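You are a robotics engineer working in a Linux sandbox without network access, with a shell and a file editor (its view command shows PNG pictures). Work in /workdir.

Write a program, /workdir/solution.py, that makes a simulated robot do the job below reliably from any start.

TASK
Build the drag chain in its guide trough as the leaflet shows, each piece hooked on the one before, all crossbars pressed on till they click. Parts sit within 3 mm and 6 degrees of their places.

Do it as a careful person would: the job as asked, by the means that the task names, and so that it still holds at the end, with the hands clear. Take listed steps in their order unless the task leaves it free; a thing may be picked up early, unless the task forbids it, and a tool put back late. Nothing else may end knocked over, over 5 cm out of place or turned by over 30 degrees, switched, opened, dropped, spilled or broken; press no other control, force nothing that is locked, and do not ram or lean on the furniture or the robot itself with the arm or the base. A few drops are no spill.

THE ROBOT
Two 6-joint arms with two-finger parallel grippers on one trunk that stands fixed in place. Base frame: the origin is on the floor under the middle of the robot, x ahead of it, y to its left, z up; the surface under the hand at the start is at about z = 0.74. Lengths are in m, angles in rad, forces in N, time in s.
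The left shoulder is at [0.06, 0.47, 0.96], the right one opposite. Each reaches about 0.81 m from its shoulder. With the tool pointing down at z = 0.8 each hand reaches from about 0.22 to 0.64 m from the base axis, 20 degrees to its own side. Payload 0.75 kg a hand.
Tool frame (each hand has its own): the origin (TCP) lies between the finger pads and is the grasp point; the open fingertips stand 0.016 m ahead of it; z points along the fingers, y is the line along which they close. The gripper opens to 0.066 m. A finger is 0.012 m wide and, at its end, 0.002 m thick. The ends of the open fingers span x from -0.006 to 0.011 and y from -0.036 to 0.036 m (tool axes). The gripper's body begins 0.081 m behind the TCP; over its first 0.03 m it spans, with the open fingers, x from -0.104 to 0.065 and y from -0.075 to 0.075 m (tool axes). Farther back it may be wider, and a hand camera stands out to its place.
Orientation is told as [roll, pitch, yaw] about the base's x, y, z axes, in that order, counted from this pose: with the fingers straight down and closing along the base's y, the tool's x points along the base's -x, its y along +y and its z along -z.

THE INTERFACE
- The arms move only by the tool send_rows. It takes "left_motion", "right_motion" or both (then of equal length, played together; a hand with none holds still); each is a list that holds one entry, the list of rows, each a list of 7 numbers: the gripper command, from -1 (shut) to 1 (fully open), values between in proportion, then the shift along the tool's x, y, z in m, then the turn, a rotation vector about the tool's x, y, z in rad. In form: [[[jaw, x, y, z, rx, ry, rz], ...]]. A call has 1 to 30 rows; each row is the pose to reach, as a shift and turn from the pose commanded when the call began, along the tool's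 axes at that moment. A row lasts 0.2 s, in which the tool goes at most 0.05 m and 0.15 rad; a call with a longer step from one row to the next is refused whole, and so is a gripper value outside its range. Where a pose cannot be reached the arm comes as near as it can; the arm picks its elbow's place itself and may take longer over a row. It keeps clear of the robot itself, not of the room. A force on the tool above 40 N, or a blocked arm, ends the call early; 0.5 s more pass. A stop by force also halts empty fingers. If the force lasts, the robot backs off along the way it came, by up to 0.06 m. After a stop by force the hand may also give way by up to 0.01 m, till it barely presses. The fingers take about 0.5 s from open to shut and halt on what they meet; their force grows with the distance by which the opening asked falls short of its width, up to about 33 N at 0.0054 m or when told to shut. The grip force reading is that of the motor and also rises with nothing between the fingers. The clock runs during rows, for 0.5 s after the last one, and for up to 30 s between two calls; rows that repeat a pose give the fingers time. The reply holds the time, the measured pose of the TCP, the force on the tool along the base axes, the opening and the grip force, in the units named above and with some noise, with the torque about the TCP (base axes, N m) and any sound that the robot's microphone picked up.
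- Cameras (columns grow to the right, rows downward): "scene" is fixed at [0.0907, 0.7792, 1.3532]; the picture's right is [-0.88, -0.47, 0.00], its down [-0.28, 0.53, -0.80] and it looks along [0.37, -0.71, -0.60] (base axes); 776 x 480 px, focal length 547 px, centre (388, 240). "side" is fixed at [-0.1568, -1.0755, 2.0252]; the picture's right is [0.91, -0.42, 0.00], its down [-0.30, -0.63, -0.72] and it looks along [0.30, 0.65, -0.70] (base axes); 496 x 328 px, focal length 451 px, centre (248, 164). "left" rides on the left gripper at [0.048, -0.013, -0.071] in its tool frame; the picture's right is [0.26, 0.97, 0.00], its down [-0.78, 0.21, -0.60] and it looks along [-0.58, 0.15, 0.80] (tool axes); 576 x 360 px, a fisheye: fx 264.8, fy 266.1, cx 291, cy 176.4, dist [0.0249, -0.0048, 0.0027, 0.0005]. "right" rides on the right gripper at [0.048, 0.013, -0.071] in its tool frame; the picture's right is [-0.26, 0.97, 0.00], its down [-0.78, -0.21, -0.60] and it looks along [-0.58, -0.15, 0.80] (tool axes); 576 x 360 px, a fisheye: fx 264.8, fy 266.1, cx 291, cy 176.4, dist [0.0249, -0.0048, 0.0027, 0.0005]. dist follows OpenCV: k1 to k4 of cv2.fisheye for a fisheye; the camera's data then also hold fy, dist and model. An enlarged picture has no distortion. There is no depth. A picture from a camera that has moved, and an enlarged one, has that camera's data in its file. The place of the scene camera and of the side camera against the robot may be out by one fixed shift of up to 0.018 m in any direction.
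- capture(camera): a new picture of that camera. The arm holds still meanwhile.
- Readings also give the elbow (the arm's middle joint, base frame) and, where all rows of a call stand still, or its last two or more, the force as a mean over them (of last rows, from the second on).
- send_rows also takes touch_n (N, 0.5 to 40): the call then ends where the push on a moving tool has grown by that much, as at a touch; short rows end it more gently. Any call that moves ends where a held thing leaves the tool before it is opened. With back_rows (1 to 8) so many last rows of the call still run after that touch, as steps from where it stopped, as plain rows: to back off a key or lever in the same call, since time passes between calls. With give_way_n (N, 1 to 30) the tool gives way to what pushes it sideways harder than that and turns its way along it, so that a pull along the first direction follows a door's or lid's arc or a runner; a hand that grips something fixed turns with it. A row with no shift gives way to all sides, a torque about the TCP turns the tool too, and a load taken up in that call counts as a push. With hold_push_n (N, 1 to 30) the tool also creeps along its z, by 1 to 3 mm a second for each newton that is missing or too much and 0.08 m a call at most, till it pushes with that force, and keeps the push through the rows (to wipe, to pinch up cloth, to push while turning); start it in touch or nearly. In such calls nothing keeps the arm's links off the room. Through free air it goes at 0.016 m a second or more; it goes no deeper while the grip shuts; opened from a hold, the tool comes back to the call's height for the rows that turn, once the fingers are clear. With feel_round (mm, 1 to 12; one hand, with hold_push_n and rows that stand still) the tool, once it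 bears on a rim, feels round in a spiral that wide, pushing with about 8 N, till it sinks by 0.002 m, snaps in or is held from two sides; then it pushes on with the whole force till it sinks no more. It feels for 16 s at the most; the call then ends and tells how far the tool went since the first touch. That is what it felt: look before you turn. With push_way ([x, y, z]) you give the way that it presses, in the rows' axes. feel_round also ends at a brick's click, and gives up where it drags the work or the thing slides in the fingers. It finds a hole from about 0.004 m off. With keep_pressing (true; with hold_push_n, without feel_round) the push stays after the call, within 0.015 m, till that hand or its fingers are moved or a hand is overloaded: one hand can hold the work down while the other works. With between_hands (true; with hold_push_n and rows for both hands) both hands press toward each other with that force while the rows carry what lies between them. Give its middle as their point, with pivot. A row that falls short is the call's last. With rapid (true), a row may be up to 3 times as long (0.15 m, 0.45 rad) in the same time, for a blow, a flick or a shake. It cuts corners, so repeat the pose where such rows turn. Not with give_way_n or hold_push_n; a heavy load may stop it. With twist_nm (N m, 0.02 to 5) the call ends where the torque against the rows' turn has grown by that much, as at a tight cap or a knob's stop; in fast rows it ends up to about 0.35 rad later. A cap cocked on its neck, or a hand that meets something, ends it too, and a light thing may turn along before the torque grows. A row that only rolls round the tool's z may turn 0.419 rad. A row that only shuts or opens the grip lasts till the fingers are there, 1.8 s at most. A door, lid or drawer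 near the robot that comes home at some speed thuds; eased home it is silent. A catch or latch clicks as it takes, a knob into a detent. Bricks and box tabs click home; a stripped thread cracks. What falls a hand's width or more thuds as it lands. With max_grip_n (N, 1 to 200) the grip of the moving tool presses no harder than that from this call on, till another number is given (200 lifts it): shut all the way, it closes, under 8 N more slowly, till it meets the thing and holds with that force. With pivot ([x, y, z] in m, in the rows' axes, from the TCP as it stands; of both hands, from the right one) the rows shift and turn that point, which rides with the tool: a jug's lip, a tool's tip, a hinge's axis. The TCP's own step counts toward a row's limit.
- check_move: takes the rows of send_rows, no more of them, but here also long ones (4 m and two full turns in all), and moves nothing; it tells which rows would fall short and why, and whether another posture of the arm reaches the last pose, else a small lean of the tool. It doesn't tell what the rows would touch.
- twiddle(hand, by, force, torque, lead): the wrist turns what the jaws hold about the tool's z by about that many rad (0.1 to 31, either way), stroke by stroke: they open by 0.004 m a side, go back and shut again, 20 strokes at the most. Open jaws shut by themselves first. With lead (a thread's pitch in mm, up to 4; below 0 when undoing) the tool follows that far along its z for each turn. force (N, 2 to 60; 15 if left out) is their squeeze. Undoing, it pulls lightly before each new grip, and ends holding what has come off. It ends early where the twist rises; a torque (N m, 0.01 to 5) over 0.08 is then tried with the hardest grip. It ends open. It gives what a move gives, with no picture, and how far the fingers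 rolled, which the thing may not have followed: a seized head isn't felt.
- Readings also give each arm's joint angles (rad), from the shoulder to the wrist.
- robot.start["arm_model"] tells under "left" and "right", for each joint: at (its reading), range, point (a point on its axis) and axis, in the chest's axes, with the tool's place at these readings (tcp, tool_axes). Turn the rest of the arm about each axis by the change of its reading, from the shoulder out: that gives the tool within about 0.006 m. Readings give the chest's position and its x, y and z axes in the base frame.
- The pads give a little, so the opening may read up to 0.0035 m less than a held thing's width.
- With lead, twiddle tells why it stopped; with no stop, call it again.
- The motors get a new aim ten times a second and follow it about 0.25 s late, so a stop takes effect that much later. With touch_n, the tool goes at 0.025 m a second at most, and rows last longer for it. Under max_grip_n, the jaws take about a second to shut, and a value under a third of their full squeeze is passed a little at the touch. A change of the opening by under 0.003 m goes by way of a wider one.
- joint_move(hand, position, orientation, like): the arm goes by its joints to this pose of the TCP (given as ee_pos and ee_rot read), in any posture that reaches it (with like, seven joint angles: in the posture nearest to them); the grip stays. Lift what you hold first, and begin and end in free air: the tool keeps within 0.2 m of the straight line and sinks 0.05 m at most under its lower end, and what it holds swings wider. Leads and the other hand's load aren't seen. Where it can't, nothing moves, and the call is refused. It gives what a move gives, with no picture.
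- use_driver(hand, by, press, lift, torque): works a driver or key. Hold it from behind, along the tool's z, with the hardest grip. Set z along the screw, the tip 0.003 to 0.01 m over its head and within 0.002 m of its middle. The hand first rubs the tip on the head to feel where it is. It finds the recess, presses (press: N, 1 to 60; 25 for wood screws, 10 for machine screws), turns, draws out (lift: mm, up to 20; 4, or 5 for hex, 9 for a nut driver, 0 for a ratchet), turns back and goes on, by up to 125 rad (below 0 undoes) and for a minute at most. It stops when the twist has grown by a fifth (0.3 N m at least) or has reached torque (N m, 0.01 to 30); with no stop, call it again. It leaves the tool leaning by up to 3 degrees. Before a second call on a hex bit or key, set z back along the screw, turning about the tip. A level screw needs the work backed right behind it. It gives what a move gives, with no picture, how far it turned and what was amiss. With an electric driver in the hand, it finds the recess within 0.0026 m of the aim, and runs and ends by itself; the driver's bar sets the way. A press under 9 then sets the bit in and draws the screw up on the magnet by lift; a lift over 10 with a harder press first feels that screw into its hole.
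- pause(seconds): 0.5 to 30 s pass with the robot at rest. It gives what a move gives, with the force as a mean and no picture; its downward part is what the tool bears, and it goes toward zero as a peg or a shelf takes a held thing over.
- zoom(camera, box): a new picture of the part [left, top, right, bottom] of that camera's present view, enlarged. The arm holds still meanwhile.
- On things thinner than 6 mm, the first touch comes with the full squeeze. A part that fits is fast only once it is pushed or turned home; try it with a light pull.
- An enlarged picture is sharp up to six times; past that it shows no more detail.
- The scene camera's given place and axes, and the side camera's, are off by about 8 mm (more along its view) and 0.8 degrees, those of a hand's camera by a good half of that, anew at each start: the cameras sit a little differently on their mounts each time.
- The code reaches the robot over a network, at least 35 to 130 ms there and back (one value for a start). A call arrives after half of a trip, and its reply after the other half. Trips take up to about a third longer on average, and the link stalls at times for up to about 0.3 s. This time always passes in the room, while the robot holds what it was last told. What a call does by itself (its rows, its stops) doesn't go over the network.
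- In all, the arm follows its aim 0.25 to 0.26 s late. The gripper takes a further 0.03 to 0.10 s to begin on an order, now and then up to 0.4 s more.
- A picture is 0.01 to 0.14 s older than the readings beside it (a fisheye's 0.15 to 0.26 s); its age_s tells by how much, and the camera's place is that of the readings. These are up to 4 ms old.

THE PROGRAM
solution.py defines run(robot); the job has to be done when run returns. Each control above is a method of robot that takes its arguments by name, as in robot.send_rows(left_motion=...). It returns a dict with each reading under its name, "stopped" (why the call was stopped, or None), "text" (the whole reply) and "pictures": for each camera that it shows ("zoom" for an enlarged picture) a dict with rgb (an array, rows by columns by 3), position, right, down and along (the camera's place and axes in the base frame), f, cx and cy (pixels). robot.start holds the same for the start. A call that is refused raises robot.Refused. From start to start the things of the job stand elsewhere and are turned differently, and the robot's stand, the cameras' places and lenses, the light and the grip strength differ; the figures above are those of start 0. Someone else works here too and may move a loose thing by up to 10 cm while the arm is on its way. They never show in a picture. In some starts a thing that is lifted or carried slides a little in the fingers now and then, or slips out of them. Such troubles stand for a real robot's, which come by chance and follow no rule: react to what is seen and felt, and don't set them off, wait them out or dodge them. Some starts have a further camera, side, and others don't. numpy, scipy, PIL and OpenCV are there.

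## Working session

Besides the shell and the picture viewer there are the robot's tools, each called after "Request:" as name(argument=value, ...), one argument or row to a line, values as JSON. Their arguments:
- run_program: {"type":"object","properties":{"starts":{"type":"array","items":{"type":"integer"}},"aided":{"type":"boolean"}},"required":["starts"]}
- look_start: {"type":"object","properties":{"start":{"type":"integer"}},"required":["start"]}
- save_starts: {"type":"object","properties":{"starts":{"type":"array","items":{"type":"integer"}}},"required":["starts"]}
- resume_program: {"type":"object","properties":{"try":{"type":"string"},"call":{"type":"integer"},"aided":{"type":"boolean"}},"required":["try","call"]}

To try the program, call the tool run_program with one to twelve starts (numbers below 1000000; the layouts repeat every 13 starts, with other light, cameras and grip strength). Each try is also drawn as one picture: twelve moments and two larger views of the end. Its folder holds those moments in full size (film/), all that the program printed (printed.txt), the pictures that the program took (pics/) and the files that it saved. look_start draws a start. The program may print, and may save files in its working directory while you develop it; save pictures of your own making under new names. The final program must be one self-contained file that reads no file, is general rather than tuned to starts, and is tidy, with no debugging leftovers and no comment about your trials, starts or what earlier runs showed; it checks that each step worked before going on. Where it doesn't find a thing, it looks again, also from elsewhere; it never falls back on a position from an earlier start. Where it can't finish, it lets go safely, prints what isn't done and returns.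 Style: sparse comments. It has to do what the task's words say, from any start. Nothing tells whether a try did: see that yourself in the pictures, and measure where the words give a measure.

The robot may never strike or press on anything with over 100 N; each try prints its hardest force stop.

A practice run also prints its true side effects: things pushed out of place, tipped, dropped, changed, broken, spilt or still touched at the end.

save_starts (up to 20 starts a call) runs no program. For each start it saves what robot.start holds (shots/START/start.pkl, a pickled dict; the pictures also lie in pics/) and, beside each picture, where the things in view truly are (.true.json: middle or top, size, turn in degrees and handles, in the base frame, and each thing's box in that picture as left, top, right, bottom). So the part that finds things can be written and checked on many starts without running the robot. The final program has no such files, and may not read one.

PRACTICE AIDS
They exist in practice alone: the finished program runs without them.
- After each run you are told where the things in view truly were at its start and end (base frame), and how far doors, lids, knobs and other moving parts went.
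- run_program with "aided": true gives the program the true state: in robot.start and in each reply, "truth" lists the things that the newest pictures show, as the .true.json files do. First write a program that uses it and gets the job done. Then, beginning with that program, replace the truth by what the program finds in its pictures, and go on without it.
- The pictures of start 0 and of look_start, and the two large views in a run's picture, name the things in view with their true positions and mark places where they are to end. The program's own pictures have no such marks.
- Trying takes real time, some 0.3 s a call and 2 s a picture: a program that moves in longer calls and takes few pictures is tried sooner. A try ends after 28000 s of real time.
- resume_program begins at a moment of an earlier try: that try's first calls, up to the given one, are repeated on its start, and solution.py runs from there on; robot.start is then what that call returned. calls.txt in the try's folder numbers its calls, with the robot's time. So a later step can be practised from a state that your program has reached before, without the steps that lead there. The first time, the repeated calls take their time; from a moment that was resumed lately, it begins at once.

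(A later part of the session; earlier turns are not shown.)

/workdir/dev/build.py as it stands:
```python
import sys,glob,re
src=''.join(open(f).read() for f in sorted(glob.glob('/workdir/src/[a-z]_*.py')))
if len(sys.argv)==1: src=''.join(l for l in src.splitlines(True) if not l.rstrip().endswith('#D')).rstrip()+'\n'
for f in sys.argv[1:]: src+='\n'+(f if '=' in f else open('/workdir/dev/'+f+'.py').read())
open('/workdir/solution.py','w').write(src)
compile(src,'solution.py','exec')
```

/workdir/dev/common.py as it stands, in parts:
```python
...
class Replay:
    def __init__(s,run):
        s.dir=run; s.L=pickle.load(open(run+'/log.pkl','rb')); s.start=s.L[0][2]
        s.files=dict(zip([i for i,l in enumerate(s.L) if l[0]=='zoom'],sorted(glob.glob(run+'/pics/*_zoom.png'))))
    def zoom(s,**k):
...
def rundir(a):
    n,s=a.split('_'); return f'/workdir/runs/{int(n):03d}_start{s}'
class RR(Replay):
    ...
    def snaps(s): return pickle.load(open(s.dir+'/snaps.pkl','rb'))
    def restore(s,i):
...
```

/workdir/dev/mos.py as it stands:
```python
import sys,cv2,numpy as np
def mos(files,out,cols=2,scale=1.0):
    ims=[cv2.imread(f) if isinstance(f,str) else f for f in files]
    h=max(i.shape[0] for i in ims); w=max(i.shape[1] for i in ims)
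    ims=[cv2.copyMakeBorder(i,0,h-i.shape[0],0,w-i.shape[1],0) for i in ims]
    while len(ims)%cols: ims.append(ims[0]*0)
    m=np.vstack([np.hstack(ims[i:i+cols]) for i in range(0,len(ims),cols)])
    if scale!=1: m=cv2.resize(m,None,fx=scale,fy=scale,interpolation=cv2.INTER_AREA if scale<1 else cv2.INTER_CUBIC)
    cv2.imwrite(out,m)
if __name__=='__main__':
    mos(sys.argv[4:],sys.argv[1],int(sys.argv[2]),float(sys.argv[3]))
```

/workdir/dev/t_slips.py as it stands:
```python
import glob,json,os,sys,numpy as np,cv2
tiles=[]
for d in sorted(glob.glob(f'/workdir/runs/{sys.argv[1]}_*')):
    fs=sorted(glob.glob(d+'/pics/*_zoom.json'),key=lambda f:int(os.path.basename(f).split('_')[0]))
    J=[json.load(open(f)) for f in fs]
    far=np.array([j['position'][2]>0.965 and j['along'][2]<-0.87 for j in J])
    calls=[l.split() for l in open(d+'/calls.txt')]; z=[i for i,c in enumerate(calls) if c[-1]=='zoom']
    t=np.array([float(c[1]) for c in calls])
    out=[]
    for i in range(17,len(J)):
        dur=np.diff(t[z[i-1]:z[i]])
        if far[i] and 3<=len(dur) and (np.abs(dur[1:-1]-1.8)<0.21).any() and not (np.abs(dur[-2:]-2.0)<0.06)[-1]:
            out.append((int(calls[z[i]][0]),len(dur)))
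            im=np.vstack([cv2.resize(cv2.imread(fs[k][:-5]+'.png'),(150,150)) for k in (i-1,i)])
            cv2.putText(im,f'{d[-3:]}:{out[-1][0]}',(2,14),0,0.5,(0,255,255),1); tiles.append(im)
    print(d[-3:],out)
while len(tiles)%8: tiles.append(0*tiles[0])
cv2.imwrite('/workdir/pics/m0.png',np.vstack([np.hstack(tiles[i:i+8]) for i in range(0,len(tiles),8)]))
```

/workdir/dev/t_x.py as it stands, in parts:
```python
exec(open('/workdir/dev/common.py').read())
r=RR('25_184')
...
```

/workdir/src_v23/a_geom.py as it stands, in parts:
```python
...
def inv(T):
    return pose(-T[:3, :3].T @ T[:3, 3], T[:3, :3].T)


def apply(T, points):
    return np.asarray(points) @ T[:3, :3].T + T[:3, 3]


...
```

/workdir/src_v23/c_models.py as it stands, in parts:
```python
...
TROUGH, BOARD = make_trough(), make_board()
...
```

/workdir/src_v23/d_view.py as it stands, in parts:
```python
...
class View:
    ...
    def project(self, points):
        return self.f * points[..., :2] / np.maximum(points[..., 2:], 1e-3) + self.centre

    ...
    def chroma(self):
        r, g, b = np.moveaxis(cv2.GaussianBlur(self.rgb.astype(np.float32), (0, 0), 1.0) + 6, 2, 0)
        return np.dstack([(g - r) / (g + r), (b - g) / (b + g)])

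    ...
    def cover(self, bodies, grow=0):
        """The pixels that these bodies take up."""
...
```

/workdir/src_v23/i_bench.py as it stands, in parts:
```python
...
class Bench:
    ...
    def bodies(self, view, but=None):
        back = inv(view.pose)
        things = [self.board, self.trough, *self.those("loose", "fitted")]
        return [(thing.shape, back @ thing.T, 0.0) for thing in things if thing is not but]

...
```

View /workdir/pics/m0.png

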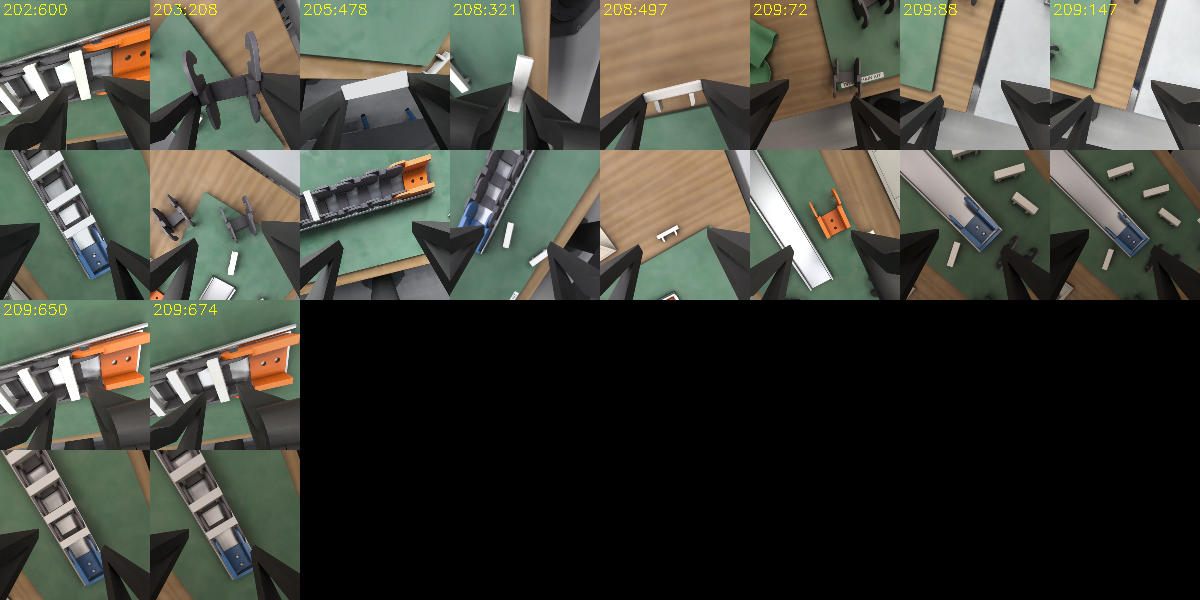

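Request:
run_program(
  starts=[211,212,213,5017,40322,77145,123456,250008,604211,918273],
)

```text
start 211: the program ran to its end; ended at 994 s after 639 calls; force stops 0; side effects: none; picture: runs/028_start211/film.png
truly, at the start (base frame, m): blue anchor bracket middle [0.611, 0.091, 0.767], turned 99.0 degrees; orange end bracket middle [0.61, -0.13, 0.767], turned -18.0 degrees; loose chain link middle [0.345, 0.31, 0.767], turned 153.0 degrees; loose chain link middle [0.387, 0.439, 0.764], turned -142.0 degrees; loose chain link middle [0.586, 0.376, 0.767], turned 79.0 degrees; loose chain link middle [0.427, -0.287, 0.767], turned 168.0 degrees; loose chain link middle [0.669, -0.238, 0.757], turned 115.0 degrees; loose chain link middle [0.593, -0.37, 0.764], turned 107.0 degrees; white crossbar middle [0.327, -0.025, 0.76], turned -137.0 degrees; white crossbar middle [0.593, 0.296, 0.76], turned -57.0 degrees; white crossbar middle [0.563, 0.161, 0.76], turned -98.0 degrees; white crossbar middle [0.378, 0.05, 0.76], turned -71.0 degrees; white crossbar middle [0.302, 0.057, 0.75], turned 172.0 degrees; white crossbar middle [0.329, -0.207, 0.76], turned 170.0 degrees; chain kit board middle [0.47, 0.035, 0.745], turned -90.0 degrees; guide trough middle [0.482, 0.035, 0.76], turned -90.0 degrees
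truly, at the end (base frame, m): blue anchor bracket middle [0.482, 0.208, 0.773], turned -90.0 degrees; orange end bracket middle [0.481, -0.143, 0.773], turned -90.0 degrees; loose chain link middle [0.482, 0.106, 0.773], turned -90.0 degrees; loose chain link middle [0.482, 0.056, 0.773], turned -90.0 degrees; loose chain link middle [0.482, 0.156, 0.773], turned -90.0 degrees; loose chain link middle [0.481, -0.043, 0.773], turned -90.0 degrees; loose chain link middle [0.481, -0.093, 0.773], turned -90.0 degrees; loose chain link middle [0.481, 0.006, 0.773], turned -90.0 degrees; white crossbar middle [0.481, 0.007, 0.782], turned -91.0 degrees; white crossbar middle [0.482, 0.156, 0.782], turned -90.0 degrees; white crossbar middle [0.481, -0.093, 0.782], turned 90.0 degrees; white crossbar middle [0.482, 0.106, 0.782], turned 90.0 degrees; white crossbar middle [0.482, 0.056, 0.782], turned 90.0 degrees; white crossbar middle [0.481, -0.043, 0.782], turned -91.0 degrees; green wiping cloth middle [0.458, 0.618, 0.759], its own corners [[0.433, 0.687, 0.741], [0.37, 0.607, 0.759], [0.408, 0.58, 0.759], [0.521, 0.7, 0.741]], 28% lying open; short black tube middle [0.589, -0.58, 0.802], turned -90.0 degrees
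The chain is built and every crossbar has clicked.

start 212: the program ran to its end; ended at 904 s after 612 calls; force stops 0; side effects: none; picture: runs/028_start212/film.png
truly, at the start (base frame, m): blue anchor bracket middle [0.607, 0.21, 0.767], turned -100.0 degrees; orange end bracket middle [0.587, -0.149, 0.767], turned -150.0 degrees; loose chain link middle [0.372, 0.438, 0.764], turned 130.0 degrees; loose chain link middle [0.674, 0.348, 0.757], turned 4.0 degrees; loose chain link middle [0.492, 0.455, 0.762], turned -108.0 degrees; loose chain link middle [0.382, -0.174, 0.767], turned -52.0 degrees; loose chain link middle [0.475, -0.28, 0.767], turned 86.0 degrees; loose chain link middle [0.662, -0.293, 0.76], turned -46.0 degrees; white crossbar middle [0.392, 0.273, 0.76], turned -56.0 degrees; white crossbar middle [0.299, 0.136, 0.75], turned 171.0 degrees; white crossbar middle [0.352, 0.167, 0.76], turned -132.0 degrees; white crossbar middle [0.578, -0.006, 0.76], turned 40.0 degrees; white crossbar middle [0.349, -0.027, 0.76], turned -36.0 degrees; white crossbar middle [0.318, 0.027, 0.755], turned 79.0 degrees; guide trough middle [0.482, 0.035, 0.76], turned -90.0 degrees; chain kit board middle [0.47, 0.035, 0.745], turned -90.0 degrees
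truly, at the end (base frame, m): blue anchor bracket middle [0.481, 0.208, 0.773], turned -90.0 degrees; orange end bracket middle [0.481, -0.143, 0.773], turned -90.0 degrees; loose chain link middle [0.481, 0.106, 0.773], turned -90.0 degrees; loose chain link middle [0.481, 0.056, 0.773], turned -90.0 degrees; loose chain link middle [0.481, 0.156, 0.773], turned -90.0 degrees; loose chain link middle [0.481, 0.006, 0.773], turned -90.0 degrees; loose chain link middle [0.481, -0.043, 0.773], turned -90.0 degrees; loose chain link middle [0.481, -0.093, 0.773], turned -90.0 degrees; white crossbar middle [0.481, 0.006, 0.782], turned 90.0 degrees; white crossbar middle [0.481, -0.093, 0.782], turned 90.0 degrees; white crossbar middle [0.481, 0.106, 0.782], turned 90.0 degrees; white crossbar middle [0.481, 0.156, 0.782], turned 90.0 degrees; white crossbar middle [0.481, -0.043, 0.782], turned -90.0 degrees; white crossbar middle [0.481, 0.056, 0.782], turned -90.0 degrees; green wiping cloth middle [0.458, 0.618, 0.759], its own corners [[0.432, 0.687, 0.741], [0.37, 0.607, 0.759], [0.408, 0.58, 0.759], [0.52, 0.701, 0.741]], 28% lying open; short black tube middle [0.589, -0.58, 0.802], turned -90.0 degrees
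The chain is built and every crossbar has clicked.

start 213: the program ran to its end; ended at 2683 s after 1197 calls; force stops 0; side effects: dc bar5 on the floor; picture: runs/028_start213/film.png
truly, at the start (base frame, m): blue anchor bracket middle [0.325, -0.076, 0.767], turned 1.0 degrees; orange end bracket middle [0.6, -0.112, 0.767], turned -77.0 degrees; loose chain link middle [0.336, 0.201, 0.767], turned 6.0 degrees; loose chain link middle [0.335, 0.313, 0.767], turned -14.0 degrees; loose chain link middle [0.627, 0.263, 0.767], turned -140.0 degrees; loose chain link middle [0.341, -0.316, 0.767], turned -169.0 degrees; loose chain link middle [0.348, -0.426, 0.767], turned -145.0 degrees; loose chain link middle [0.55, -0.477, 0.762], turned -54.0 degrees; white crossbar middle [0.302, -0.216, 0.75], turned 17.0 degrees; white crossbar middle [0.516, 0.244, 0.76], turned -168.0 degrees; white crossbar middle [0.402, -0.138, 0.76], turned 4.0 degrees; white crossbar middle [0.296, 0.089, 0.75], turned -174.0 degrees; white crossbar middle [0.602, -0.206, 0.76], turned -118.0 degrees; white crossbar middle [0.447, -0.472, 0.747], turned -89.0 degrees; guide trough middle [0.482, -0.065, 0.76], turned -90.0 degrees; chain kit board middle [0.47, -0.065, 0.745], turned -90.0 degrees
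truly, at the end (base frame, m): blue anchor bracket middle [0.481, 0.109, 0.773], turned -90.0 degrees; orange end bracket middle [0.481, -0.242, 0.773], turned -90.0 degrees; loose chain link middle [0.481, 0.057, 0.773], turned -90.0 degrees; loose chain link middle [0.481, -0.142, 0.773], turned -91.0 degrees; loose chain link middle [0.481, -0.192, 0.773], turned -90.0 degrees; loose chain link middle [0.481, -0.042, 0.773], turned -90.0 degrees; loose chain link middle [0.482, -0.092, 0.773], turned -90.0 degrees; loose chain link middle [0.481, 0.008, 0.773], turned -90.0 degrees; white crossbar middle [0.482, -0.092, 0.782], turned 89.0 degrees; white crossbar middle [0.481, 0.057, 0.782], turned -90.0 degrees; white crossbar middle [0.481, -0.042, 0.782], turned -90.0 degrees; white crossbar middle [0.481, 0.008, 0.782], turned 90.0 degrees; white crossbar middle [0.481, -0.142, 0.782], turned -91.0 degrees; white crossbar middle [-0.015, -0.439, 0.01], turned -64.0 degrees; green wiping cloth middle [0.458, 0.518, 0.759], its own corners [[0.432, 0.587, 0.741], [0.37, 0.507, 0.759], [0.408, 0.48, 0.759], [0.52, 0.601, 0.741]], 28% lying open; short black tube middle [0.589, -0.68, 0.802], turned -90.0 degrees
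Not done: crossbar 6 is not in its place

start 5017: the program ran to its end; ended at 912 s after 605 calls; force stops 0; side effects: none; picture: runs/028_start5017/film.png
truly, at the start (base frame, m): blue anchor bracket middle [0.58, -0.151, 0.767], turned 7.0 degrees; orange end bracket middle [0.606, -0.237, 0.767], turned -170.0 degrees; loose chain link middle [0.586, 0.099, 0.767], turned 87.0 degrees; loose chain link middle [0.483, 0.304, 0.767], turned 86.0 degrees; loose chain link middle [0.66, 0.254, 0.76], turned -58.0 degrees; loose chain link middle [0.435, -0.417, 0.767], turned -128.0 degrees; loose chain link middle [0.368, -0.271, 0.767], turned 134.0 degrees; loose chain link middle [0.639, -0.448, 0.764], turned 165.0 degrees; white crossbar middle [0.35, 0.301, 0.76], turned -179.0 degrees; white crossbar middle [0.391, 0.163, 0.76], turned -173.0 degrees; white crossbar middle [0.293, 0.114, 0.75], turned -174.0 degrees; white crossbar middle [0.384, -0.003, 0.76], turned 101.0 degrees; white crossbar middle [0.329, -0.136, 0.76], turned -132.0 degrees; white crossbar middle [0.314, -0.187, 0.755], turned -102.0 degrees; guide trough middle [0.482, -0.065, 0.76], turned -90.0 degrees; chain kit board middle [0.47, -0.065, 0.745], turned -90.0 degrees
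truly, at the end (base frame, m): blue anchor bracket middle [0.482, 0.108, 0.773], turned -90.0 degrees; orange end bracket middle [0.483, -0.242, 0.773], turned -90.0 degrees; loose chain link middle [0.483, -0.192, 0.773], turned -90.0 degrees; loose chain link middle [0.482, 0.057, 0.773], turned -90.0 degrees; loose chain link middle [0.483, -0.142, 0.773], turned -90.0 degrees; loose chain link middle [0.483, -0.092, 0.773], turned -90.0 degrees; loose chain link middle [0.483, -0.043, 0.773], turned -90.0 degrees; loose chain link middle [0.482, 0.007, 0.773], turned -90.0 degrees; white crossbar middle [0.482, 0.007, 0.782], turned 90.0 degrees; white crossbar middle [0.482, 0.057, 0.782], turned 90.0 degrees; white crossbar middle [0.483, -0.192, 0.782], turned 90.0 degrees; white crossbar middle [0.483, -0.142, 0.782], turned 90.0 degrees; white crossbar middle [0.483, -0.092, 0.782], turned -90.0 degrees; white crossbar middle [0.483, -0.042, 0.782], turned 91.0 degrees; green wiping cloth middle [0.458, 0.518, 0.759], its own corners [[0.433, 0.587, 0.741], [0.37, 0.507, 0.759], [0.408, 0.48, 0.759], [0.521, 0.6, 0.741]], 28% lying open; short black tube middle [0.589, -0.68, 0.802], turned -90.0 degrees
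The chain is built and every crossbar has clicked.

start 40322: the program ran to its end; ended at 932 s after 639 calls; force stops 0; side effects: none; picture: runs/028_start40322/film.png
truly, at the start (base frame, m): blue anchor bracket middle [0.583, 0.098, 0.767], turned 122.0 degrees; orange end bracket middle [0.591, -0.141, 0.767], turned -57.0 degrees; loose chain link middle [0.376, 0.451, 0.763], turned -43.0 degrees; loose chain link middle [0.477, 0.388, 0.767], turned -91.0 degrees; loose chain link middle [0.577, 0.281, 0.767], turned -114.0 degrees; loose chain link middle [0.329, -0.213, 0.767], turned -82.0 degrees; loose chain link middle [0.665, -0.308, 0.757], turned -90.0 degrees; loose chain link middle [0.467, -0.33, 0.767], turned 56.0 degrees; white crossbar middle [0.305, 0.172, 0.755], turned 27.0 degrees; white crossbar middle [0.304, 0.289, 0.75], turned 11.0 degrees; white crossbar middle [0.368, -0.128, 0.76], turned -150.0 degrees; white crossbar middle [0.375, 0.11, 0.76], turned 98.0 degrees; white crossbar middle [0.298, -0.051, 0.747], turned -163.0 degrees; white crossbar middle [0.296, 0.044, 0.75], turned 166.0 degrees; chain kit board middle [0.47, 0.035, 0.745], turned -90.0 degrees; guide trough middle [0.482, 0.035, 0.76], turned -90.0 degrees
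truly, at the end (base frame, m): blue anchor bracket middle [0.482, 0.209, 0.773], turned -90.0 degrees; orange end bracket middle [0.482, -0.143, 0.773], turned -91.0 degrees; loose chain link middle [0.482, 0.056, 0.773], turned -90.0 degrees; loose chain link middle [0.481, 0.157, 0.773], turned -90.0 degrees; loose chain link middle [0.481, 0.106, 0.773], turned -90.0 degrees; loose chain link middle [0.483, -0.043, 0.773], turned -90.0 degrees; loose chain link middle [0.483, -0.093, 0.773], turned -91.0 degrees; loose chain link middle [0.482, 0.006, 0.773], turned -90.0 degrees; white crossbar middle [0.482, 0.056, 0.782], turned -90.0 degrees; white crossbar middle [0.482, 0.007, 0.782], turned -90.0 degrees; white crossbar middle [0.483, -0.043, 0.782], turned -90.0 degrees; white crossbar middle [0.481, 0.157, 0.782], turned 90.0 degrees; white crossbar middle [0.483, -0.093, 0.782], turned -90.0 degrees; white crossbar middle [0.481, 0.106, 0.782], turned -90.0 degrees; green wiping cloth middle [0.458, 0.618, 0.759], its own corners [[0.432, 0.687, 0.741], [0.37, 0.607, 0.759], [0.408, 0.58, 0.759], [0.52, 0.701, 0.741]], 28% lying open; short black tube middle [0.589, -0.58, 0.802], turned -90.0 degrees
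The chain is built and every crossbar has clicked.

start 77145: the program ran to its end; ended at 987 s after 637 calls; force stops 0; side effects: none; picture: runs/028_start77145/film.png
truly, at the start (base frame, m): blue anchor bracket middle [0.611, 0.091, 0.767], turned 99.0 degrees; orange end bracket middle [0.61, -0.13, 0.767], turned -18.0 degrees; loose chain link middle [0.345, 0.31, 0.767], turned 153.0 degrees; loose chain link middle [0.387, 0.439, 0.764], turned -142.0 degrees; loose chain link middle [0.586, 0.376, 0.767], turned 79.0 degrees; loose chain link middle [0.427, -0.287, 0.767], turned 168.0 degrees; loose chain link middle [0.669, -0.238, 0.757], turned 115.0 degrees; loose chain link middle [0.593, -0.37, 0.764], turned 107.0 degrees; white crossbar middle [0.327, -0.025, 0.76], turned -137.0 degrees; white crossbar middle [0.593, 0.296, 0.76], turned -57.0 degrees; white crossbar middle [0.563, 0.161, 0.76], turned -98.0 degrees; white crossbar middle [0.378, 0.05, 0.76], turned -71.0 degrees; white crossbar middle [0.302, 0.057, 0.75], turned 172.0 degrees; white crossbar middle [0.329, -0.207, 0.76], turned 170.0 degrees; chain kit board middle [0.47, 0.035, 0.745], turned -90.0 degrees; guide trough middle [0.482, 0.035, 0.76], turned -90.0 degrees
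truly, at the end (base frame, m): blue anchor bracket middle [0.482, 0.208, 0.773], turned -90.0 degrees; orange end bracket middle [0.483, -0.144, 0.773], turned -90.0 degrees; loose chain link middle [0.482, 0.106, 0.773], turned -90.0 degrees; loose chain link middle [0.482, 0.056, 0.773], turned -90.0 degrees; loose chain link middle [0.482, 0.156, 0.773], turned -90.0 degrees; loose chain link middle [0.483, -0.044, 0.773], turned -90.0 degrees; loose chain link middle [0.483, -0.094, 0.773], turned -90.0 degrees; loose chain link middle [0.482, 0.005, 0.773], turned -90.0 degrees; white crossbar middle [0.482, 0.006, 0.782], turned -90.0 degrees; white crossbar middle [0.482, 0.106, 0.782], turned -90.0 degrees; white crossbar middle [0.482, 0.056, 0.782], turned -90.0 degrees; white crossbar middle [0.482, 0.156, 0.782], turned 90.0 degrees; white crossbar middle [0.483, -0.094, 0.782], turned 90.0 degrees; white crossbar middle [0.483, -0.044, 0.782], turned -90.0 degrees; green wiping cloth middle [0.458, 0.618, 0.759], its own corners [[0.433, 0.687, 0.741], [0.37, 0.607, 0.759], [0.408, 0.58, 0.759], [0.521, 0.7, 0.741]], 28% lying open; short black tube middle [0.589, -0.58, 0.802], turned -90.0 degrees
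The chain is built and every crossbar has clicked.

start 123456: the program ran to its end; ended at 974 s after 615 calls; force stops 0; side effects: none; picture: runs/028_start123456/film.png
truly, at the start (base frame, m): blue anchor bracket middle [0.328, 0.158, 0.767], turned 96.0 degrees; orange end bracket middle [0.611, -0.174, 0.767], turned 77.0 degrees; loose chain link middle [0.596, 0.126, 0.767], turned -19.0 degrees; loose chain link middle [0.58, -0.022, 0.767], turned -32.0 degrees; loose chain link middle [0.639, 0.24, 0.764], turned -163.0 degrees; loose chain link middle [0.363, -0.444, 0.767], turned -78.0 degrees; loose chain link middle [0.521, -0.449, 0.767], turned 156.0 degrees; loose chain link middle [0.656, -0.371, 0.76], turned -23.0 degrees; white crossbar middle [0.395, 0.33, 0.755], turned -67.0 degrees; white crossbar middle [0.537, 0.225, 0.76], turned -165.0 degrees; white crossbar middle [0.4, 0.116, 0.76], turned 0.0 degrees; white crossbar middle [0.402, -0.232, 0.76], turned -115.0 degrees; white crossbar middle [0.492, -0.349, 0.76], turned -161.0 degrees; white crossbar middle [0.355, -0.289, 0.76], turned -116.0 degrees; guide trough middle [0.482, -0.065, 0.76], turned -90.0 degrees; chain kit board middle [0.47, -0.065, 0.745], turned -90.0 degrees
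truly, at the end (base frame, m): blue anchor bracket middle [0.481, 0.108, 0.773], turned -90.0 degrees; orange end bracket middle [0.482, -0.244, 0.773], turned -91.0 degrees; loose chain link middle [0.481, 0.006, 0.773], turned -90.0 degrees; loose chain link middle [0.481, 0.056, 0.773], turned -90.0 degrees; loose chain link middle [0.482, -0.193, 0.773], turned -91.0 degrees; loose chain link middle [0.482, -0.044, 0.773], turned -90.0 degrees; loose chain link middle [0.482, -0.094, 0.773], turned -90.0 degrees; loose chain link middle [0.482, -0.143, 0.773], turned -90.0 degrees; white crossbar middle [0.481, 0.056, 0.782], turned -90.0 degrees; white crossbar middle [0.481, 0.006, 0.782], turned -90.0 degrees; white crossbar middle [0.482, -0.193, 0.782], turned 89.0 degrees; white crossbar middle [0.482, -0.044, 0.782], turned 90.0 degrees; white crossbar middle [0.482, -0.143, 0.782], turned -90.0 degrees; white crossbar middle [0.482, -0.094, 0.782], turned 90.0 degrees; green wiping cloth middle [0.458, 0.518, 0.759], its own corners [[0.432, 0.587, 0.741], [0.37, 0.507, 0.759], [0.408, 0.48, 0.759], [0.52, 0.601, 0.741]], 28% lying open; short black tube middle [0.589, -0.68, 0.802], turned -90.0 degrees
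The chain is built and every crossbar has clicked.

start 250008: the program ran to its end; ended at 937 s after 629 calls; force stops 0; side effects: none; picture: runs/028_start250008/film.png
truly, at the start (base frame, m): blue anchor bracket middle [0.325, -0.076, 0.767], turned 1.0 degrees; orange end bracket middle [0.6, -0.112, 0.767], turned -77.0 degrees; loose chain link middle [0.336, 0.201, 0.767], turned 6.0 degrees; loose chain link middle [0.335, 0.313, 0.767], turned -14.0 degrees; loose chain link middle [0.627, 0.263, 0.767], turned -140.0 degrees; loose chain link middle [0.341, -0.316, 0.767], turned -169.0 degrees; loose chain link middle [0.348, -0.426, 0.767], turned -145.0 degrees; loose chain link middle [0.55, -0.477, 0.762], turned -54.0 degrees; white crossbar middle [0.302, -0.216, 0.75], turned 17.0 degrees; white crossbar middle [0.516, 0.244, 0.76], turned -168.0 degrees; white crossbar middle [0.402, -0.138, 0.76], turned 4.0 degrees; white crossbar middle [0.296, 0.089, 0.75], turned -174.0 degrees; white crossbar middle [0.602, -0.206, 0.76], turned -118.0 degrees; white crossbar middle [0.447, -0.472, 0.747], turned -89.0 degrees; guide trough middle [0.482, -0.065, 0.76], turned -90.0 degrees; chain kit board middle [0.47, -0.065, 0.745], turned -90.0 degrees
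truly, at the end (base frame, m): blue anchor bracket middle [0.482, 0.11, 0.773], turned -90.0 degrees; orange end bracket middle [0.483, -0.242, 0.773], turned -90.0 degrees; loose chain link middle [0.482, 0.058, 0.773], turned -90.0 degrees; loose chain link middle [0.483, -0.141, 0.773], turned -90.0 degrees; loose chain link middle [0.483, -0.192, 0.773], turned -90.0 degrees; loose chain link middle [0.483, -0.041, 0.773], turned -90.0 degrees; loose chain link middle [0.483, -0.091, 0.773], turned -90.0 degrees; loose chain link middle [0.482, 0.009, 0.773], turned -90.0 degrees; white crossbar middle [0.483, -0.091, 0.782], turned -90.0 degrees; white crossbar middle [0.482, 0.058, 0.782], turned -90.0 degrees; white crossbar middle [0.483, -0.041, 0.782], turned -90.0 degrees; white crossbar middle [0.482, 0.009, 0.782], turned 90.0 degrees; white crossbar middle [0.483, -0.141, 0.782], turned -90.0 degrees; white crossbar middle [0.483, -0.192, 0.782], turned -90.0 degrees; green wiping cloth middle [0.458, 0.518, 0.759], its own corners [[0.432, 0.587, 0.741], [0.37, 0.507, 0.759], [0.408, 0.48, 0.759], [0.52, 0.601, 0.741]], 28% lying open; short black tube middle [0.589, -0.68, 0.802], turned -90.0 degrees
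The chain is built and every crossbar has clicked.

start 604211: the program ran to its end; ended at 1788 s after 879 calls; force stops 0; side effects: none; picture: runs/028_start604211/film.png
truly, at the start (base frame, m): blue anchor bracket middle [0.591, 0.21, 0.767], turned -173.0 degrees; orange end bracket middle [0.633, 0.0, 0.765], turned 85.0 degrees; loose chain link middle [0.582, 0.313, 0.767], turned -11.0 degrees; loose chain link middle [0.386, 0.234, 0.767], turned 8.0 degrees; loose chain link middle [0.543, 0.436, 0.765], turned -60.0 degrees; loose chain link middle [0.381, -0.233, 0.767], turned 64.0 degrees; loose chain link middle [0.583, -0.163, 0.767], turned -81.0 degrees; loose chain link middle [0.48, -0.366, 0.764], turned 90.0 degrees; white crossbar middle [0.627, 0.136, 0.755], turned -68.0 degrees; white crossbar middle [0.318, 0.341, 0.76], turned -162.0 degrees; white crossbar middle [0.396, -0.091, 0.76], turned 129.0 degrees; white crossbar middle [0.381, -0.026, 0.76], turned -87.0 degrees; white crossbar middle [0.315, -0.374, 0.747], turned 74.0 degrees; white crossbar middle [0.315, -0.231, 0.757], turned -163.0 degrees; guide trough middle [0.482, 0.035, 0.76], turned -90.0 degrees; chain kit board middle [0.47, 0.035, 0.745], turned -90.0 degrees
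truly, at the end (base frame, m): blue anchor bracket middle [0.379, 0.037, 0.767], turned -1.0 degrees; orange end bracket middle [0.369, 0.126, 0.767], turned 180.0 degrees; loose chain link middle [0.583, 0.312, 0.767], turned -11.0 degrees; loose chain link middle [0.387, 0.234, 0.767], turned 8.0 degrees; loose chain link middle [0.544, 0.438, 0.764], turned -60.0 degrees; loose chain link middle [0.382, -0.233, 0.767], turned 64.0 degrees; loose chain link middle [0.584, -0.164, 0.767], turned -81.0 degrees; loose chain link middle [0.48, -0.369, 0.764], turned 90.0 degrees; white crossbar middle [0.628, 0.136, 0.755], turned -67.0 degrees; white crossbar middle [0.319, 0.341, 0.76], turned -162.0 degrees; white crossbar middle [0.397, -0.091, 0.76], turned 129.0 degrees; white crossbar middle [0.382, -0.026, 0.76], turned -87.0 degrees; white crossbar middle [0.315, -0.374, 0.747], turned 74.0 degrees; white crossbar middle [0.322, -0.228, 0.757], turned 87.0 degrees; green wiping cloth middle [0.458, 0.618, 0.759], its own corners [[0.433, 0.687, 0.741], [0.37, 0.607, 0.759], [0.408, 0.58, 0.759], [0.521, 0.7, 0.741]], 28% lying open; short black tube middle [0.589, -0.58, 0.802], turned -90.0 degrees
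Not done: the anchor bracket is not in its place; link 1 is not in its place; link 2 is not in its place; link 3 is not in its place; link 4 is not in its place; link 5 is not in its place; link 6 is not in its place; the end bracket is not in its place; crossbar 1 is not in its place; crossbar 2 is not in its place; crossbar 3 is not in its place; crossbar 4 is not in its place; crossbar 5 is not in its place; crossbar 6 is not in its place

start 918273: the program ran to its end; ended at 967 s after 635 calls; force stops 0; side effects: none; picture: runs/028_start918273/film.png
truly, at the start (base frame, m): blue anchor bracket middle [0.324, -0.076, 0.767], turned 1.0 degrees; orange end bracket middle [0.6, -0.112, 0.767], turned -77.0 degrees; loose chain link middle [0.336, 0.201, 0.767], turned 6.0 degrees; loose chain link middle [0.335, 0.313, 0.767], turned -14.0 degrees; loose chain link middle [0.627, 0.263, 0.767], turned -140.0 degrees; loose chain link middle [0.341, -0.316, 0.767], turned -169.0 degrees; loose chain link middle [0.348, -0.426, 0.767], turned -145.0 degrees; loose chain link middle [0.55, -0.478, 0.762], turned -54.0 degrees; white crossbar middle [0.302, -0.216, 0.75], turned 17.0 degrees; white crossbar middle [0.516, 0.244, 0.76], turned -168.0 degrees; white crossbar middle [0.402, -0.138, 0.76], turned 4.0 degrees; white crossbar middle [0.296, 0.089, 0.75], turned -174.0 degrees; white crossbar middle [0.602, -0.206, 0.76], turned -118.0 degrees; white crossbar middle [0.447, -0.472, 0.747], turned -89.0 degrees; guide trough middle [0.482, -0.065, 0.76], turned -90.0 degrees; chain kit board middle [0.47, -0.065, 0.745], turned -90.0 degrees
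truly, at the end (base frame, m): blue anchor bracket middle [0.482, 0.108, 0.773], turned -90.0 degrees; orange end bracket middle [0.482, -0.244, 0.773], turned -90.0 degrees; loose chain link middle [0.481, 0.057, 0.773], turned -90.0 degrees; loose chain link middle [0.482, -0.144, 0.773], turned -90.0 degrees; loose chain link middle [0.481, -0.193, 0.773], turned -90.0 degrees; loose chain link middle [0.482, -0.044, 0.773], turned -90.0 degrees; loose chain link middle [0.482, -0.094, 0.773], turned -90.0 degrees; loose chain link middle [0.482, 0.006, 0.773], turned -90.0 degrees; white crossbar middle [0.482, -0.094, 0.782], turned 90.0 degrees; white crossbar middle [0.481, 0.057, 0.782], turned -90.0 degrees; white crossbar middle [0.482, -0.044, 0.782], turned -90.0 degrees; white crossbar middle [0.482, 0.006, 0.782], turned 90.0 degrees; white crossbar middle [0.482, -0.144, 0.782], turned -90.0 degrees; white crossbar middle [0.481, -0.193, 0.782], turned 90.0 degrees; green wiping cloth middle [0.458, 0.518, 0.759], its own corners [[0.433, 0.587, 0.741], [0.37, 0.507, 0.759], [0.408, 0.48, 0.759], [0.521, 0.6, 0.741]], 28% lying open; short black tube middle [0.589, -0.68, 0.802], turned -90.0 degrees
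The chain is built and every crossbar has clicked.
```

```bash
cd /workdir && cat > dev/sheet.py <<'E'
# sheet.py RUN_START first last [step] [size]: contact sheet of a run's pictures (index range), labelled index:call
import glob,os,sys,numpy as np,cv2
n,s=sys.argv[1].split('_'); d=f'/workdir/runs/{int(n):03d}_start{s}'
fs=sorted(glob.glob(d+'/pics/*_zoom.png'),key=lambda f:int(os.path.basename(f).split('_')[0]))
z=[l.split()[0] for l in open(d+'/calls.txt') if l.split()[-1]=='zoom']
a=[int(x) for x in sys.argv[2:]]; st=a[2] if len(a)>2 else 1; w=a[3] if len(a)>3 else 160; cols=1280//w
tiles=[]
for i in range(a[0],min(a[1]+1,len(fs)),st):
    im=cv2.resize(cv2.imread(fs[i]),(w,w),interpolation=cv2.INTER_AREA); cv2.putText(im,f'{i}:{z[i]}',(2,14),0,0.5,(0,255,255),1); tiles.append(im)
while len(tiles)%cols: tiles.append(0*tiles[0])
cv2.imwrite('/workdir/pics/m0.png',np.vstack([np.hstack(tiles[i:i+cols]) for i in range(0,len(tiles),cols)])); print(len(fs))
E
python3 dev/sheet.py 28_604211 16 55
```

```text
184
```

View /workdir/pics/m0.png

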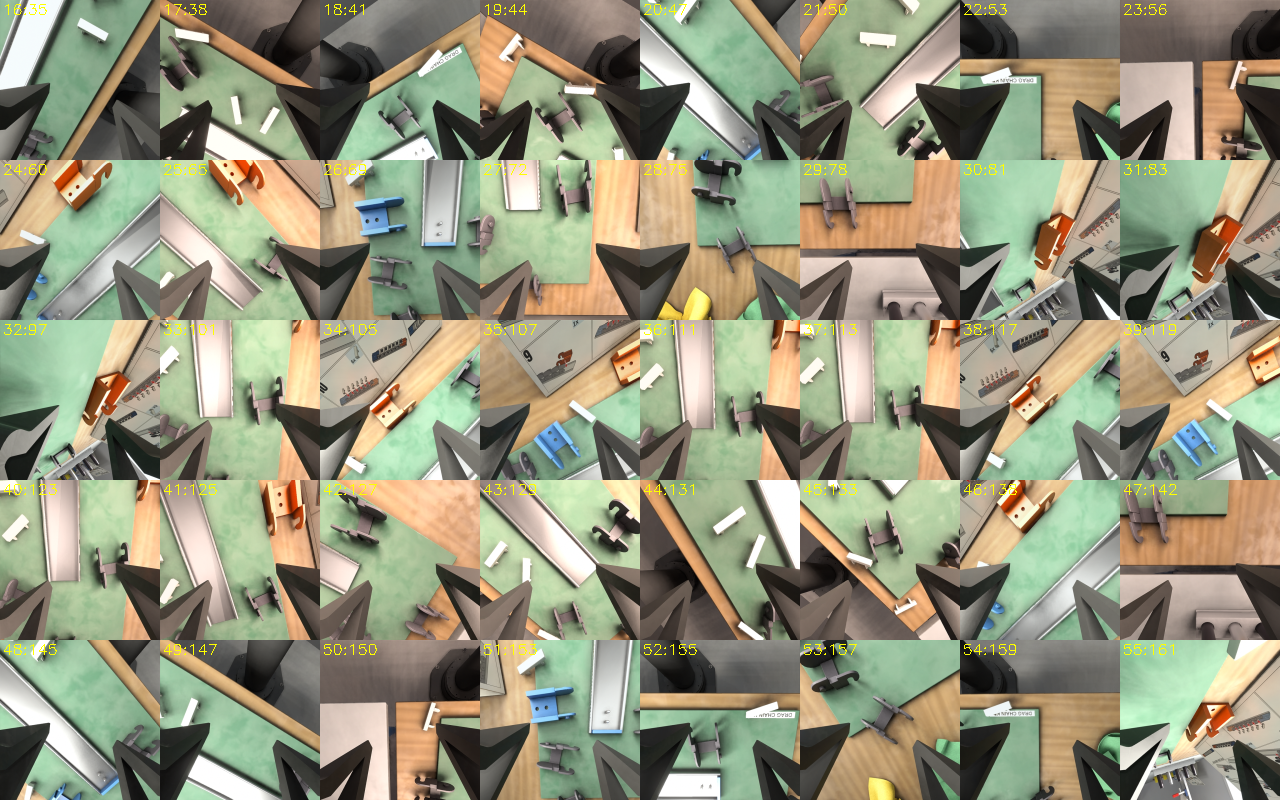

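```bash
cd /workdir && python3 dev/t_slips.py 028 | cut -c1-200; python3 dev/build.py hook
```

```text
456 []
211 []
212 []
213 [(568, 3), (588, 3), (750, 3), (766, 3), (804, 3), (820, 3), (928, 4), (944, 3)]
008 []
322 [(143, 3), (255, 8)]
017 [(495, 14)]
211 []
145 [(350, 4)]
273 []
```

Request:
run_program(
  starts=[213,604211],
)

```text
start 213: the program ran to its end; ended at 1025 s after 669 calls; force stops 0; side effects: none; picture: runs/029_start213/film.png
truly, at the start (base frame, m): blue anchor bracket middle [0.325, -0.076, 0.767], turned 1.0 degrees; orange end bracket middle [0.6, -0.112, 0.767], turned -77.0 degrees; loose chain link middle [0.336, 0.201, 0.767], turned 6.0 degrees; loose chain link middle [0.335, 0.313, 0.767], turned -14.0 degrees; loose chain link middle [0.627, 0.263, 0.767], turned -140.0 degrees; loose chain link middle [0.341, -0.316, 0.767], turned -169.0 degrees; loose chain link middle [0.348, -0.426, 0.767], turned -145.0 degrees; loose chain link middle [0.55, -0.477, 0.762], turned -54.0 degrees; white crossbar middle [0.302, -0.216, 0.75], turned 17.0 degrees; white crossbar middle [0.516, 0.244, 0.76], turned -168.0 degrees; white crossbar middle [0.402, -0.138, 0.76], turned 4.0 degrees; white crossbar middle [0.296, 0.089, 0.75], turned -174.0 degrees; white crossbar middle [0.602, -0.206, 0.76], turned -118.0 degrees; white crossbar middle [0.447, -0.472, 0.747], turned -89.0 degrees; guide trough middle [0.482, -0.065, 0.76], turned -90.0 degrees; chain kit board middle [0.47, -0.065, 0.745], turned -90.0 degrees
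truly, at the end (base frame, m): blue anchor bracket middle [0.481, 0.108, 0.773], turned -90.0 degrees; orange end bracket middle [0.481, -0.244, 0.773], turned -90.0 degrees; loose chain link middle [0.481, 0.056, 0.773], turned -90.0 degrees; loose chain link middle [0.481, -0.143, 0.773], turned -90.0 degrees; loose chain link middle [0.481, -0.193, 0.773], turned -90.0 degrees; loose chain link middle [0.481, -0.043, 0.773], turned -90.0 degrees; loose chain link middle [0.481, -0.093, 0.773], turned -90.0 degrees; loose chain link middle [0.481, 0.007, 0.773], turned -90.0 degrees; white crossbar middle [0.481, -0.093, 0.782], turned 90.0 degrees; white crossbar middle [0.481, 0.056, 0.782], turned -90.0 degrees; white crossbar middle [0.481, -0.043, 0.782], turned -90.0 degrees; white crossbar middle [0.481, 0.007, 0.782], turned 90.0 degrees; white crossbar middle [0.481, -0.143, 0.782], turned -90.0 degrees; white crossbar middle [0.481, -0.193, 0.782], turned 90.0 degrees; green wiping cloth middle [0.458, 0.518, 0.759], its own corners [[0.432, 0.587, 0.741], [0.37, 0.507, 0.759], [0.408, 0.48, 0.759], [0.52, 0.601, 0.741]], 28% lying open; short black tube middle [0.589, -0.68, 0.802], turned -90.0 degrees
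The chain is built and every crossbar has clicked.

start 604211: the program ran to its end; ended at 5624 s after 1287 calls; force stops 0; side effects: none; picture: runs/029_start604211/film.png
truly, at the start (base frame, m): blue anchor bracket middle [0.591, 0.21, 0.767], turned -173.0 degrees; orange end bracket middle [0.633, 0.0, 0.765], turned 85.0 degrees; loose chain link middle [0.582, 0.313, 0.767], turned -11.0 degrees; loose chain link middle [0.386, 0.234, 0.767], turned 8.0 degrees; loose chain link middle [0.543, 0.436, 0.765], turned -60.0 degrees; loose chain link middle [0.381, -0.233, 0.767], turned 64.0 degrees; loose chain link middle [0.583, -0.163, 0.767], turned -81.0 degrees; loose chain link middle [0.48, -0.366, 0.764], turned 90.0 degrees; white crossbar middle [0.627, 0.136, 0.755], turned -68.0 degrees; white crossbar middle [0.318, 0.341, 0.76], turned -162.0 degrees; white crossbar middle [0.396, -0.091, 0.76], turned 129.0 degrees; white crossbar middle [0.381, -0.026, 0.76], turned -87.0 degrees; white crossbar middle [0.315, -0.374, 0.747], turned 74.0 degrees; white crossbar middle [0.315, -0.231, 0.757], turned -163.0 degrees; guide trough middle [0.482, 0.035, 0.76], turned -90.0 degrees; chain kit board middle [0.47, 0.035, 0.745], turned -90.0 degrees
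truly, at the end (base frame, m): blue anchor bracket middle [0.482, 0.208, 0.773], turned -90.0 degrees; orange end bracket middle [0.634, 0.0, 0.765], turned 86.0 degrees; loose chain link middle [0.483, 0.056, 0.773], turned -90.0 degrees; loose chain link middle [0.483, 0.156, 0.773], turned -90.0 degrees; loose chain link middle [0.482, 0.106, 0.773], turned -90.0 degrees; loose chain link middle [0.381, -0.233, 0.767], turned 64.0 degrees; loose chain link middle [0.483, 0.006, 0.773], turned -90.0 degrees; loose chain link middle [0.48, -0.366, 0.764], turned 90.0 degrees; white crossbar middle [0.627, 0.136, 0.755], turned -68.0 degrees; white crossbar middle [0.318, 0.341, 0.76], turned -162.0 degrees; white crossbar middle [0.396, -0.091, 0.76], turned 129.0 degrees; white crossbar middle [0.381, -0.026, 0.76], turned -87.0 degrees; white crossbar middle [0.315, -0.374, 0.747], turned 74.0 degrees; white crossbar middle [0.316, -0.231, 0.757], turned -163.0 degrees; green wiping cloth middle [0.458, 0.618, 0.759], its own corners [[0.433, 0.687, 0.741], [0.37, 0.607, 0.759], [0.408, 0.58, 0.759], [0.521, 0.7, 0.741]], 28% lying open; short black tube middle [0.589, -0.58, 0.802], turned -90.0 degrees
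Not done: link 5 is not in its place; link 6 is not in its place; the end bracket is not in its place; crossbar 1 is not in its place; crossbar 2 is not in its place; crossbar 3 is not in its place; crossbar 4 is not in its place; crossbar 5 is not in its place; crossbar 6 is not in its place
```

```bash
cd /workdir && grep zoom runs/028_start213/calls.txt | awk '{if($1>=470&&$1<=590) printf "%d:%d ", NR-1,$1}'; python3 dev/sheet.py 28_213 100 123
```

```text
105:488 106:490 107:492 108:500 109:502 110:504 111:522 112:524 113:526 114:533 115:535 116:537 117:553 118:556 119:558 120:564 121:568 122:570 123:572 124:574 125:576 126:578 127:580 128:582 129:584 130:588 131:590 382
```

View /workdir/pics/m0.png

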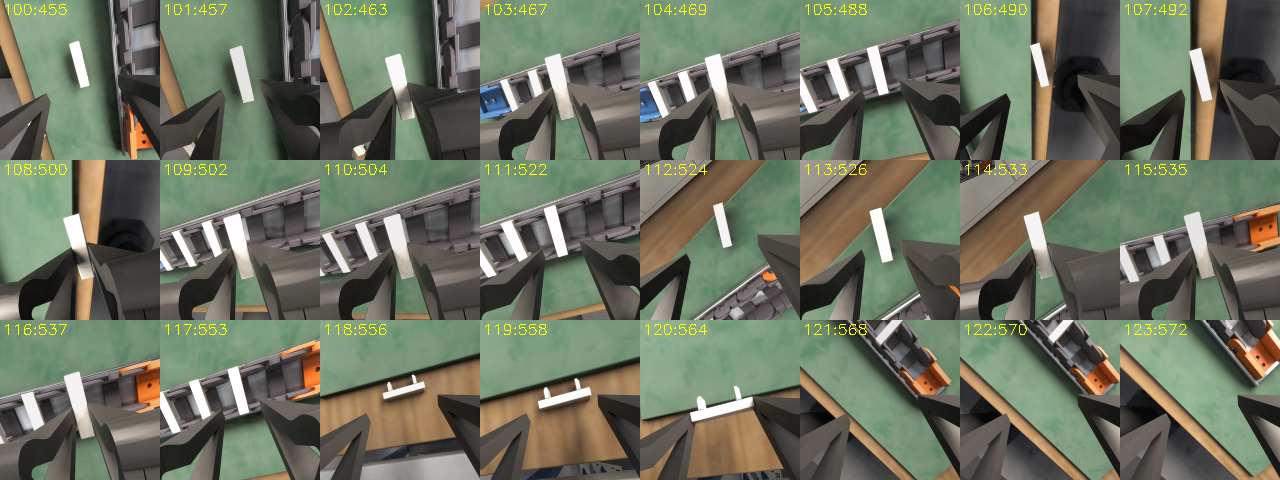

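```bash
cd /workdir && head -24 runs/029_start604211/notes.txt | cut -c1-70 | sed 's/  */ /g' | tr '\n' ';'; echo; cat > dev/t_cast.py <<'E'
exec(open('/workdir/dev/common.py').read())
out=[]; seen=set()
for d in sorted(glob.glob('/workdir/runs/0*/snaps.pkl'))[::-1]:
    d=os.path.dirname(d); s=d.split('start')[1]
    if s in seen or int(d.split('/')[-1][:3])<17: continue
    seen.add(s)
    try:
        r=RR(d); got={}
        for c in sorted(r.snaps)[::2]:
            n=r.L[c][1]['camera']
            if len(got.setdefault(n,[]))>=6: continue
            j,v=r.restore(c)
            f=v.cover([(v.blockers[0][0],v.blockers[0][1])],-12)
            bod=j.bench.bodies(v); 
            hull=cv2.convexHull(np.int32(v.project(apply(inv(v.pose)@j.bench.board.T,BOARD.corners))))
            g=(v.green>.5)&(v.clear>0)
            got[n].append(np.r_[np.median(v.chroma[f],0),np.median(v.rgb[f]),np.median(v.chroma[g],0) if g.any() else (np.nan,np.nan),np.median(v.rgb[g]) if g.any() else np.nan])
        for n,x in got.items(): out.append((s,n,np.nanmedian(x,0),np.nanstd(x,0)[:2]))
    except Exception as e: print(d,repr(e)[:60])
pickle.dump(out,open('/workdir/dev/cast.pkl','wb'))
np.set_printoptions(precision=3)
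A=np.array([o[2] for o in out]); print(len(A)); print(np.nanpercentile(A,[0,2,10,50,90,98,100],axis=0)); print(np.median([o[3] for o in out],0))
for o in sorted(out,key=lambda o:o[2][0])[:4]+sorted(out,key=lambda o:o[2][0])[-2:]+[o for o in out if o[0]=='604211']: print(*o)
E
timeout 550 python3 dev/t_cast.py 2>&1 | tail -22
```

```text
[16] fingers right 0.88;[33] fingers left 0.91;[33] kit 0.51;[33] found bar [386.0 -25.9 760.5] 0.6;[33] found bar [401.1 -91.7 760.4] 0.5;[33] found end [637.7 0.4 767.9] 0.7;[33] found bar [320.8 -228.6 751.5] 0.72;[33] found bar [317.3 -375.9 746.6] 0.78;[33] found anchor [595.4 209.6 767.2] 0.66;[33] found bar [631.3 135.1 760.8] 0.71;[33] LOST bar [630.9 134.9 763.6];[33] found link [586.4 312.9 767.3] 0.66;[33] found link [389.7 233.7 766.9] 0.66;[33] found link [546.7 435.8 766.6] 0.65;[33] found bar [634.1 138.5 754.5] 0.58;[33] SEARCH ['link', 'link', 'link', 'bar'] 0.35 0.08;[35] SEARCH ['link', 'link', 'link', 'bar'] 0.35 -0.08;[38] LOST bar [384.1 -25.2 760.5];[38] refit bar loose 0.84 [317.5 -232.0 757.0] [-5.3 -4.1 3.2 -12.4 12;[38] SEARCH ['link', 'link', 'link', 'bar', 'bar'] 0.35 0.26;[41] found bar [320.6 341.9 760.6] 0.64;[41] SEARCH ['link', 'link', 'link', 'bar'] 0.35 -0.26;[44] SEARCH ['link', 'link', 'link', 'bar'] 0.45 0.12;[47] SEARCH ['link', 'link', 'link', 'bar'] 0.45 -0.12;
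114
[[ -0.065  -0.054  23.5     0.069  -0.125  66.5  ]
 [ -0.049  -0.046  24.5     0.078  -0.114  78.   ]
 [ -0.034  -0.03   27.8     0.094  -0.101  84.45 ]
 [ -0.003  -0.011  37.75    0.12   -0.079 110.   ]
 [  0.016   0.025  55.85    0.142  -0.055 140.35 ]
 [  0.048   0.039  71.35    0.167  -0.039 159.81 ]
 [  0.054   0.044  84.5     0.178  -0.032 166.5  ]]
[0.005 0.005]
604211 right [ -0.065  -0.051  78.5     0.069  -0.117 166.5  ] [0.003 0.004]
175 right [ -0.049  -0.054  44.5     0.077  -0.125 111.5  ] [0.003 0.005]
183 left [ -0.049  -0.048  46.5     0.076  -0.115 100.5  ] [0.004 0.005]
131 right [-0.048 -0.024 30.     0.086 -0.095 91.5  ] [0.005 0.006]
185 left [  0.053   0.036  50.      0.178  -0.04  112.5  ] [0.01  0.005]
200 left [  0.054  -0.011  38.5     0.169  -0.076 113.   ] [0.011 0.007]
604211 left [ -0.003  -0.031  50.5     0.113  -0.094 155.   ] [0.007 0.004]
604211 right [ -0.065  -0.051  78.5     0.069  -0.117 166.5  ] [0.003 0.004]
```

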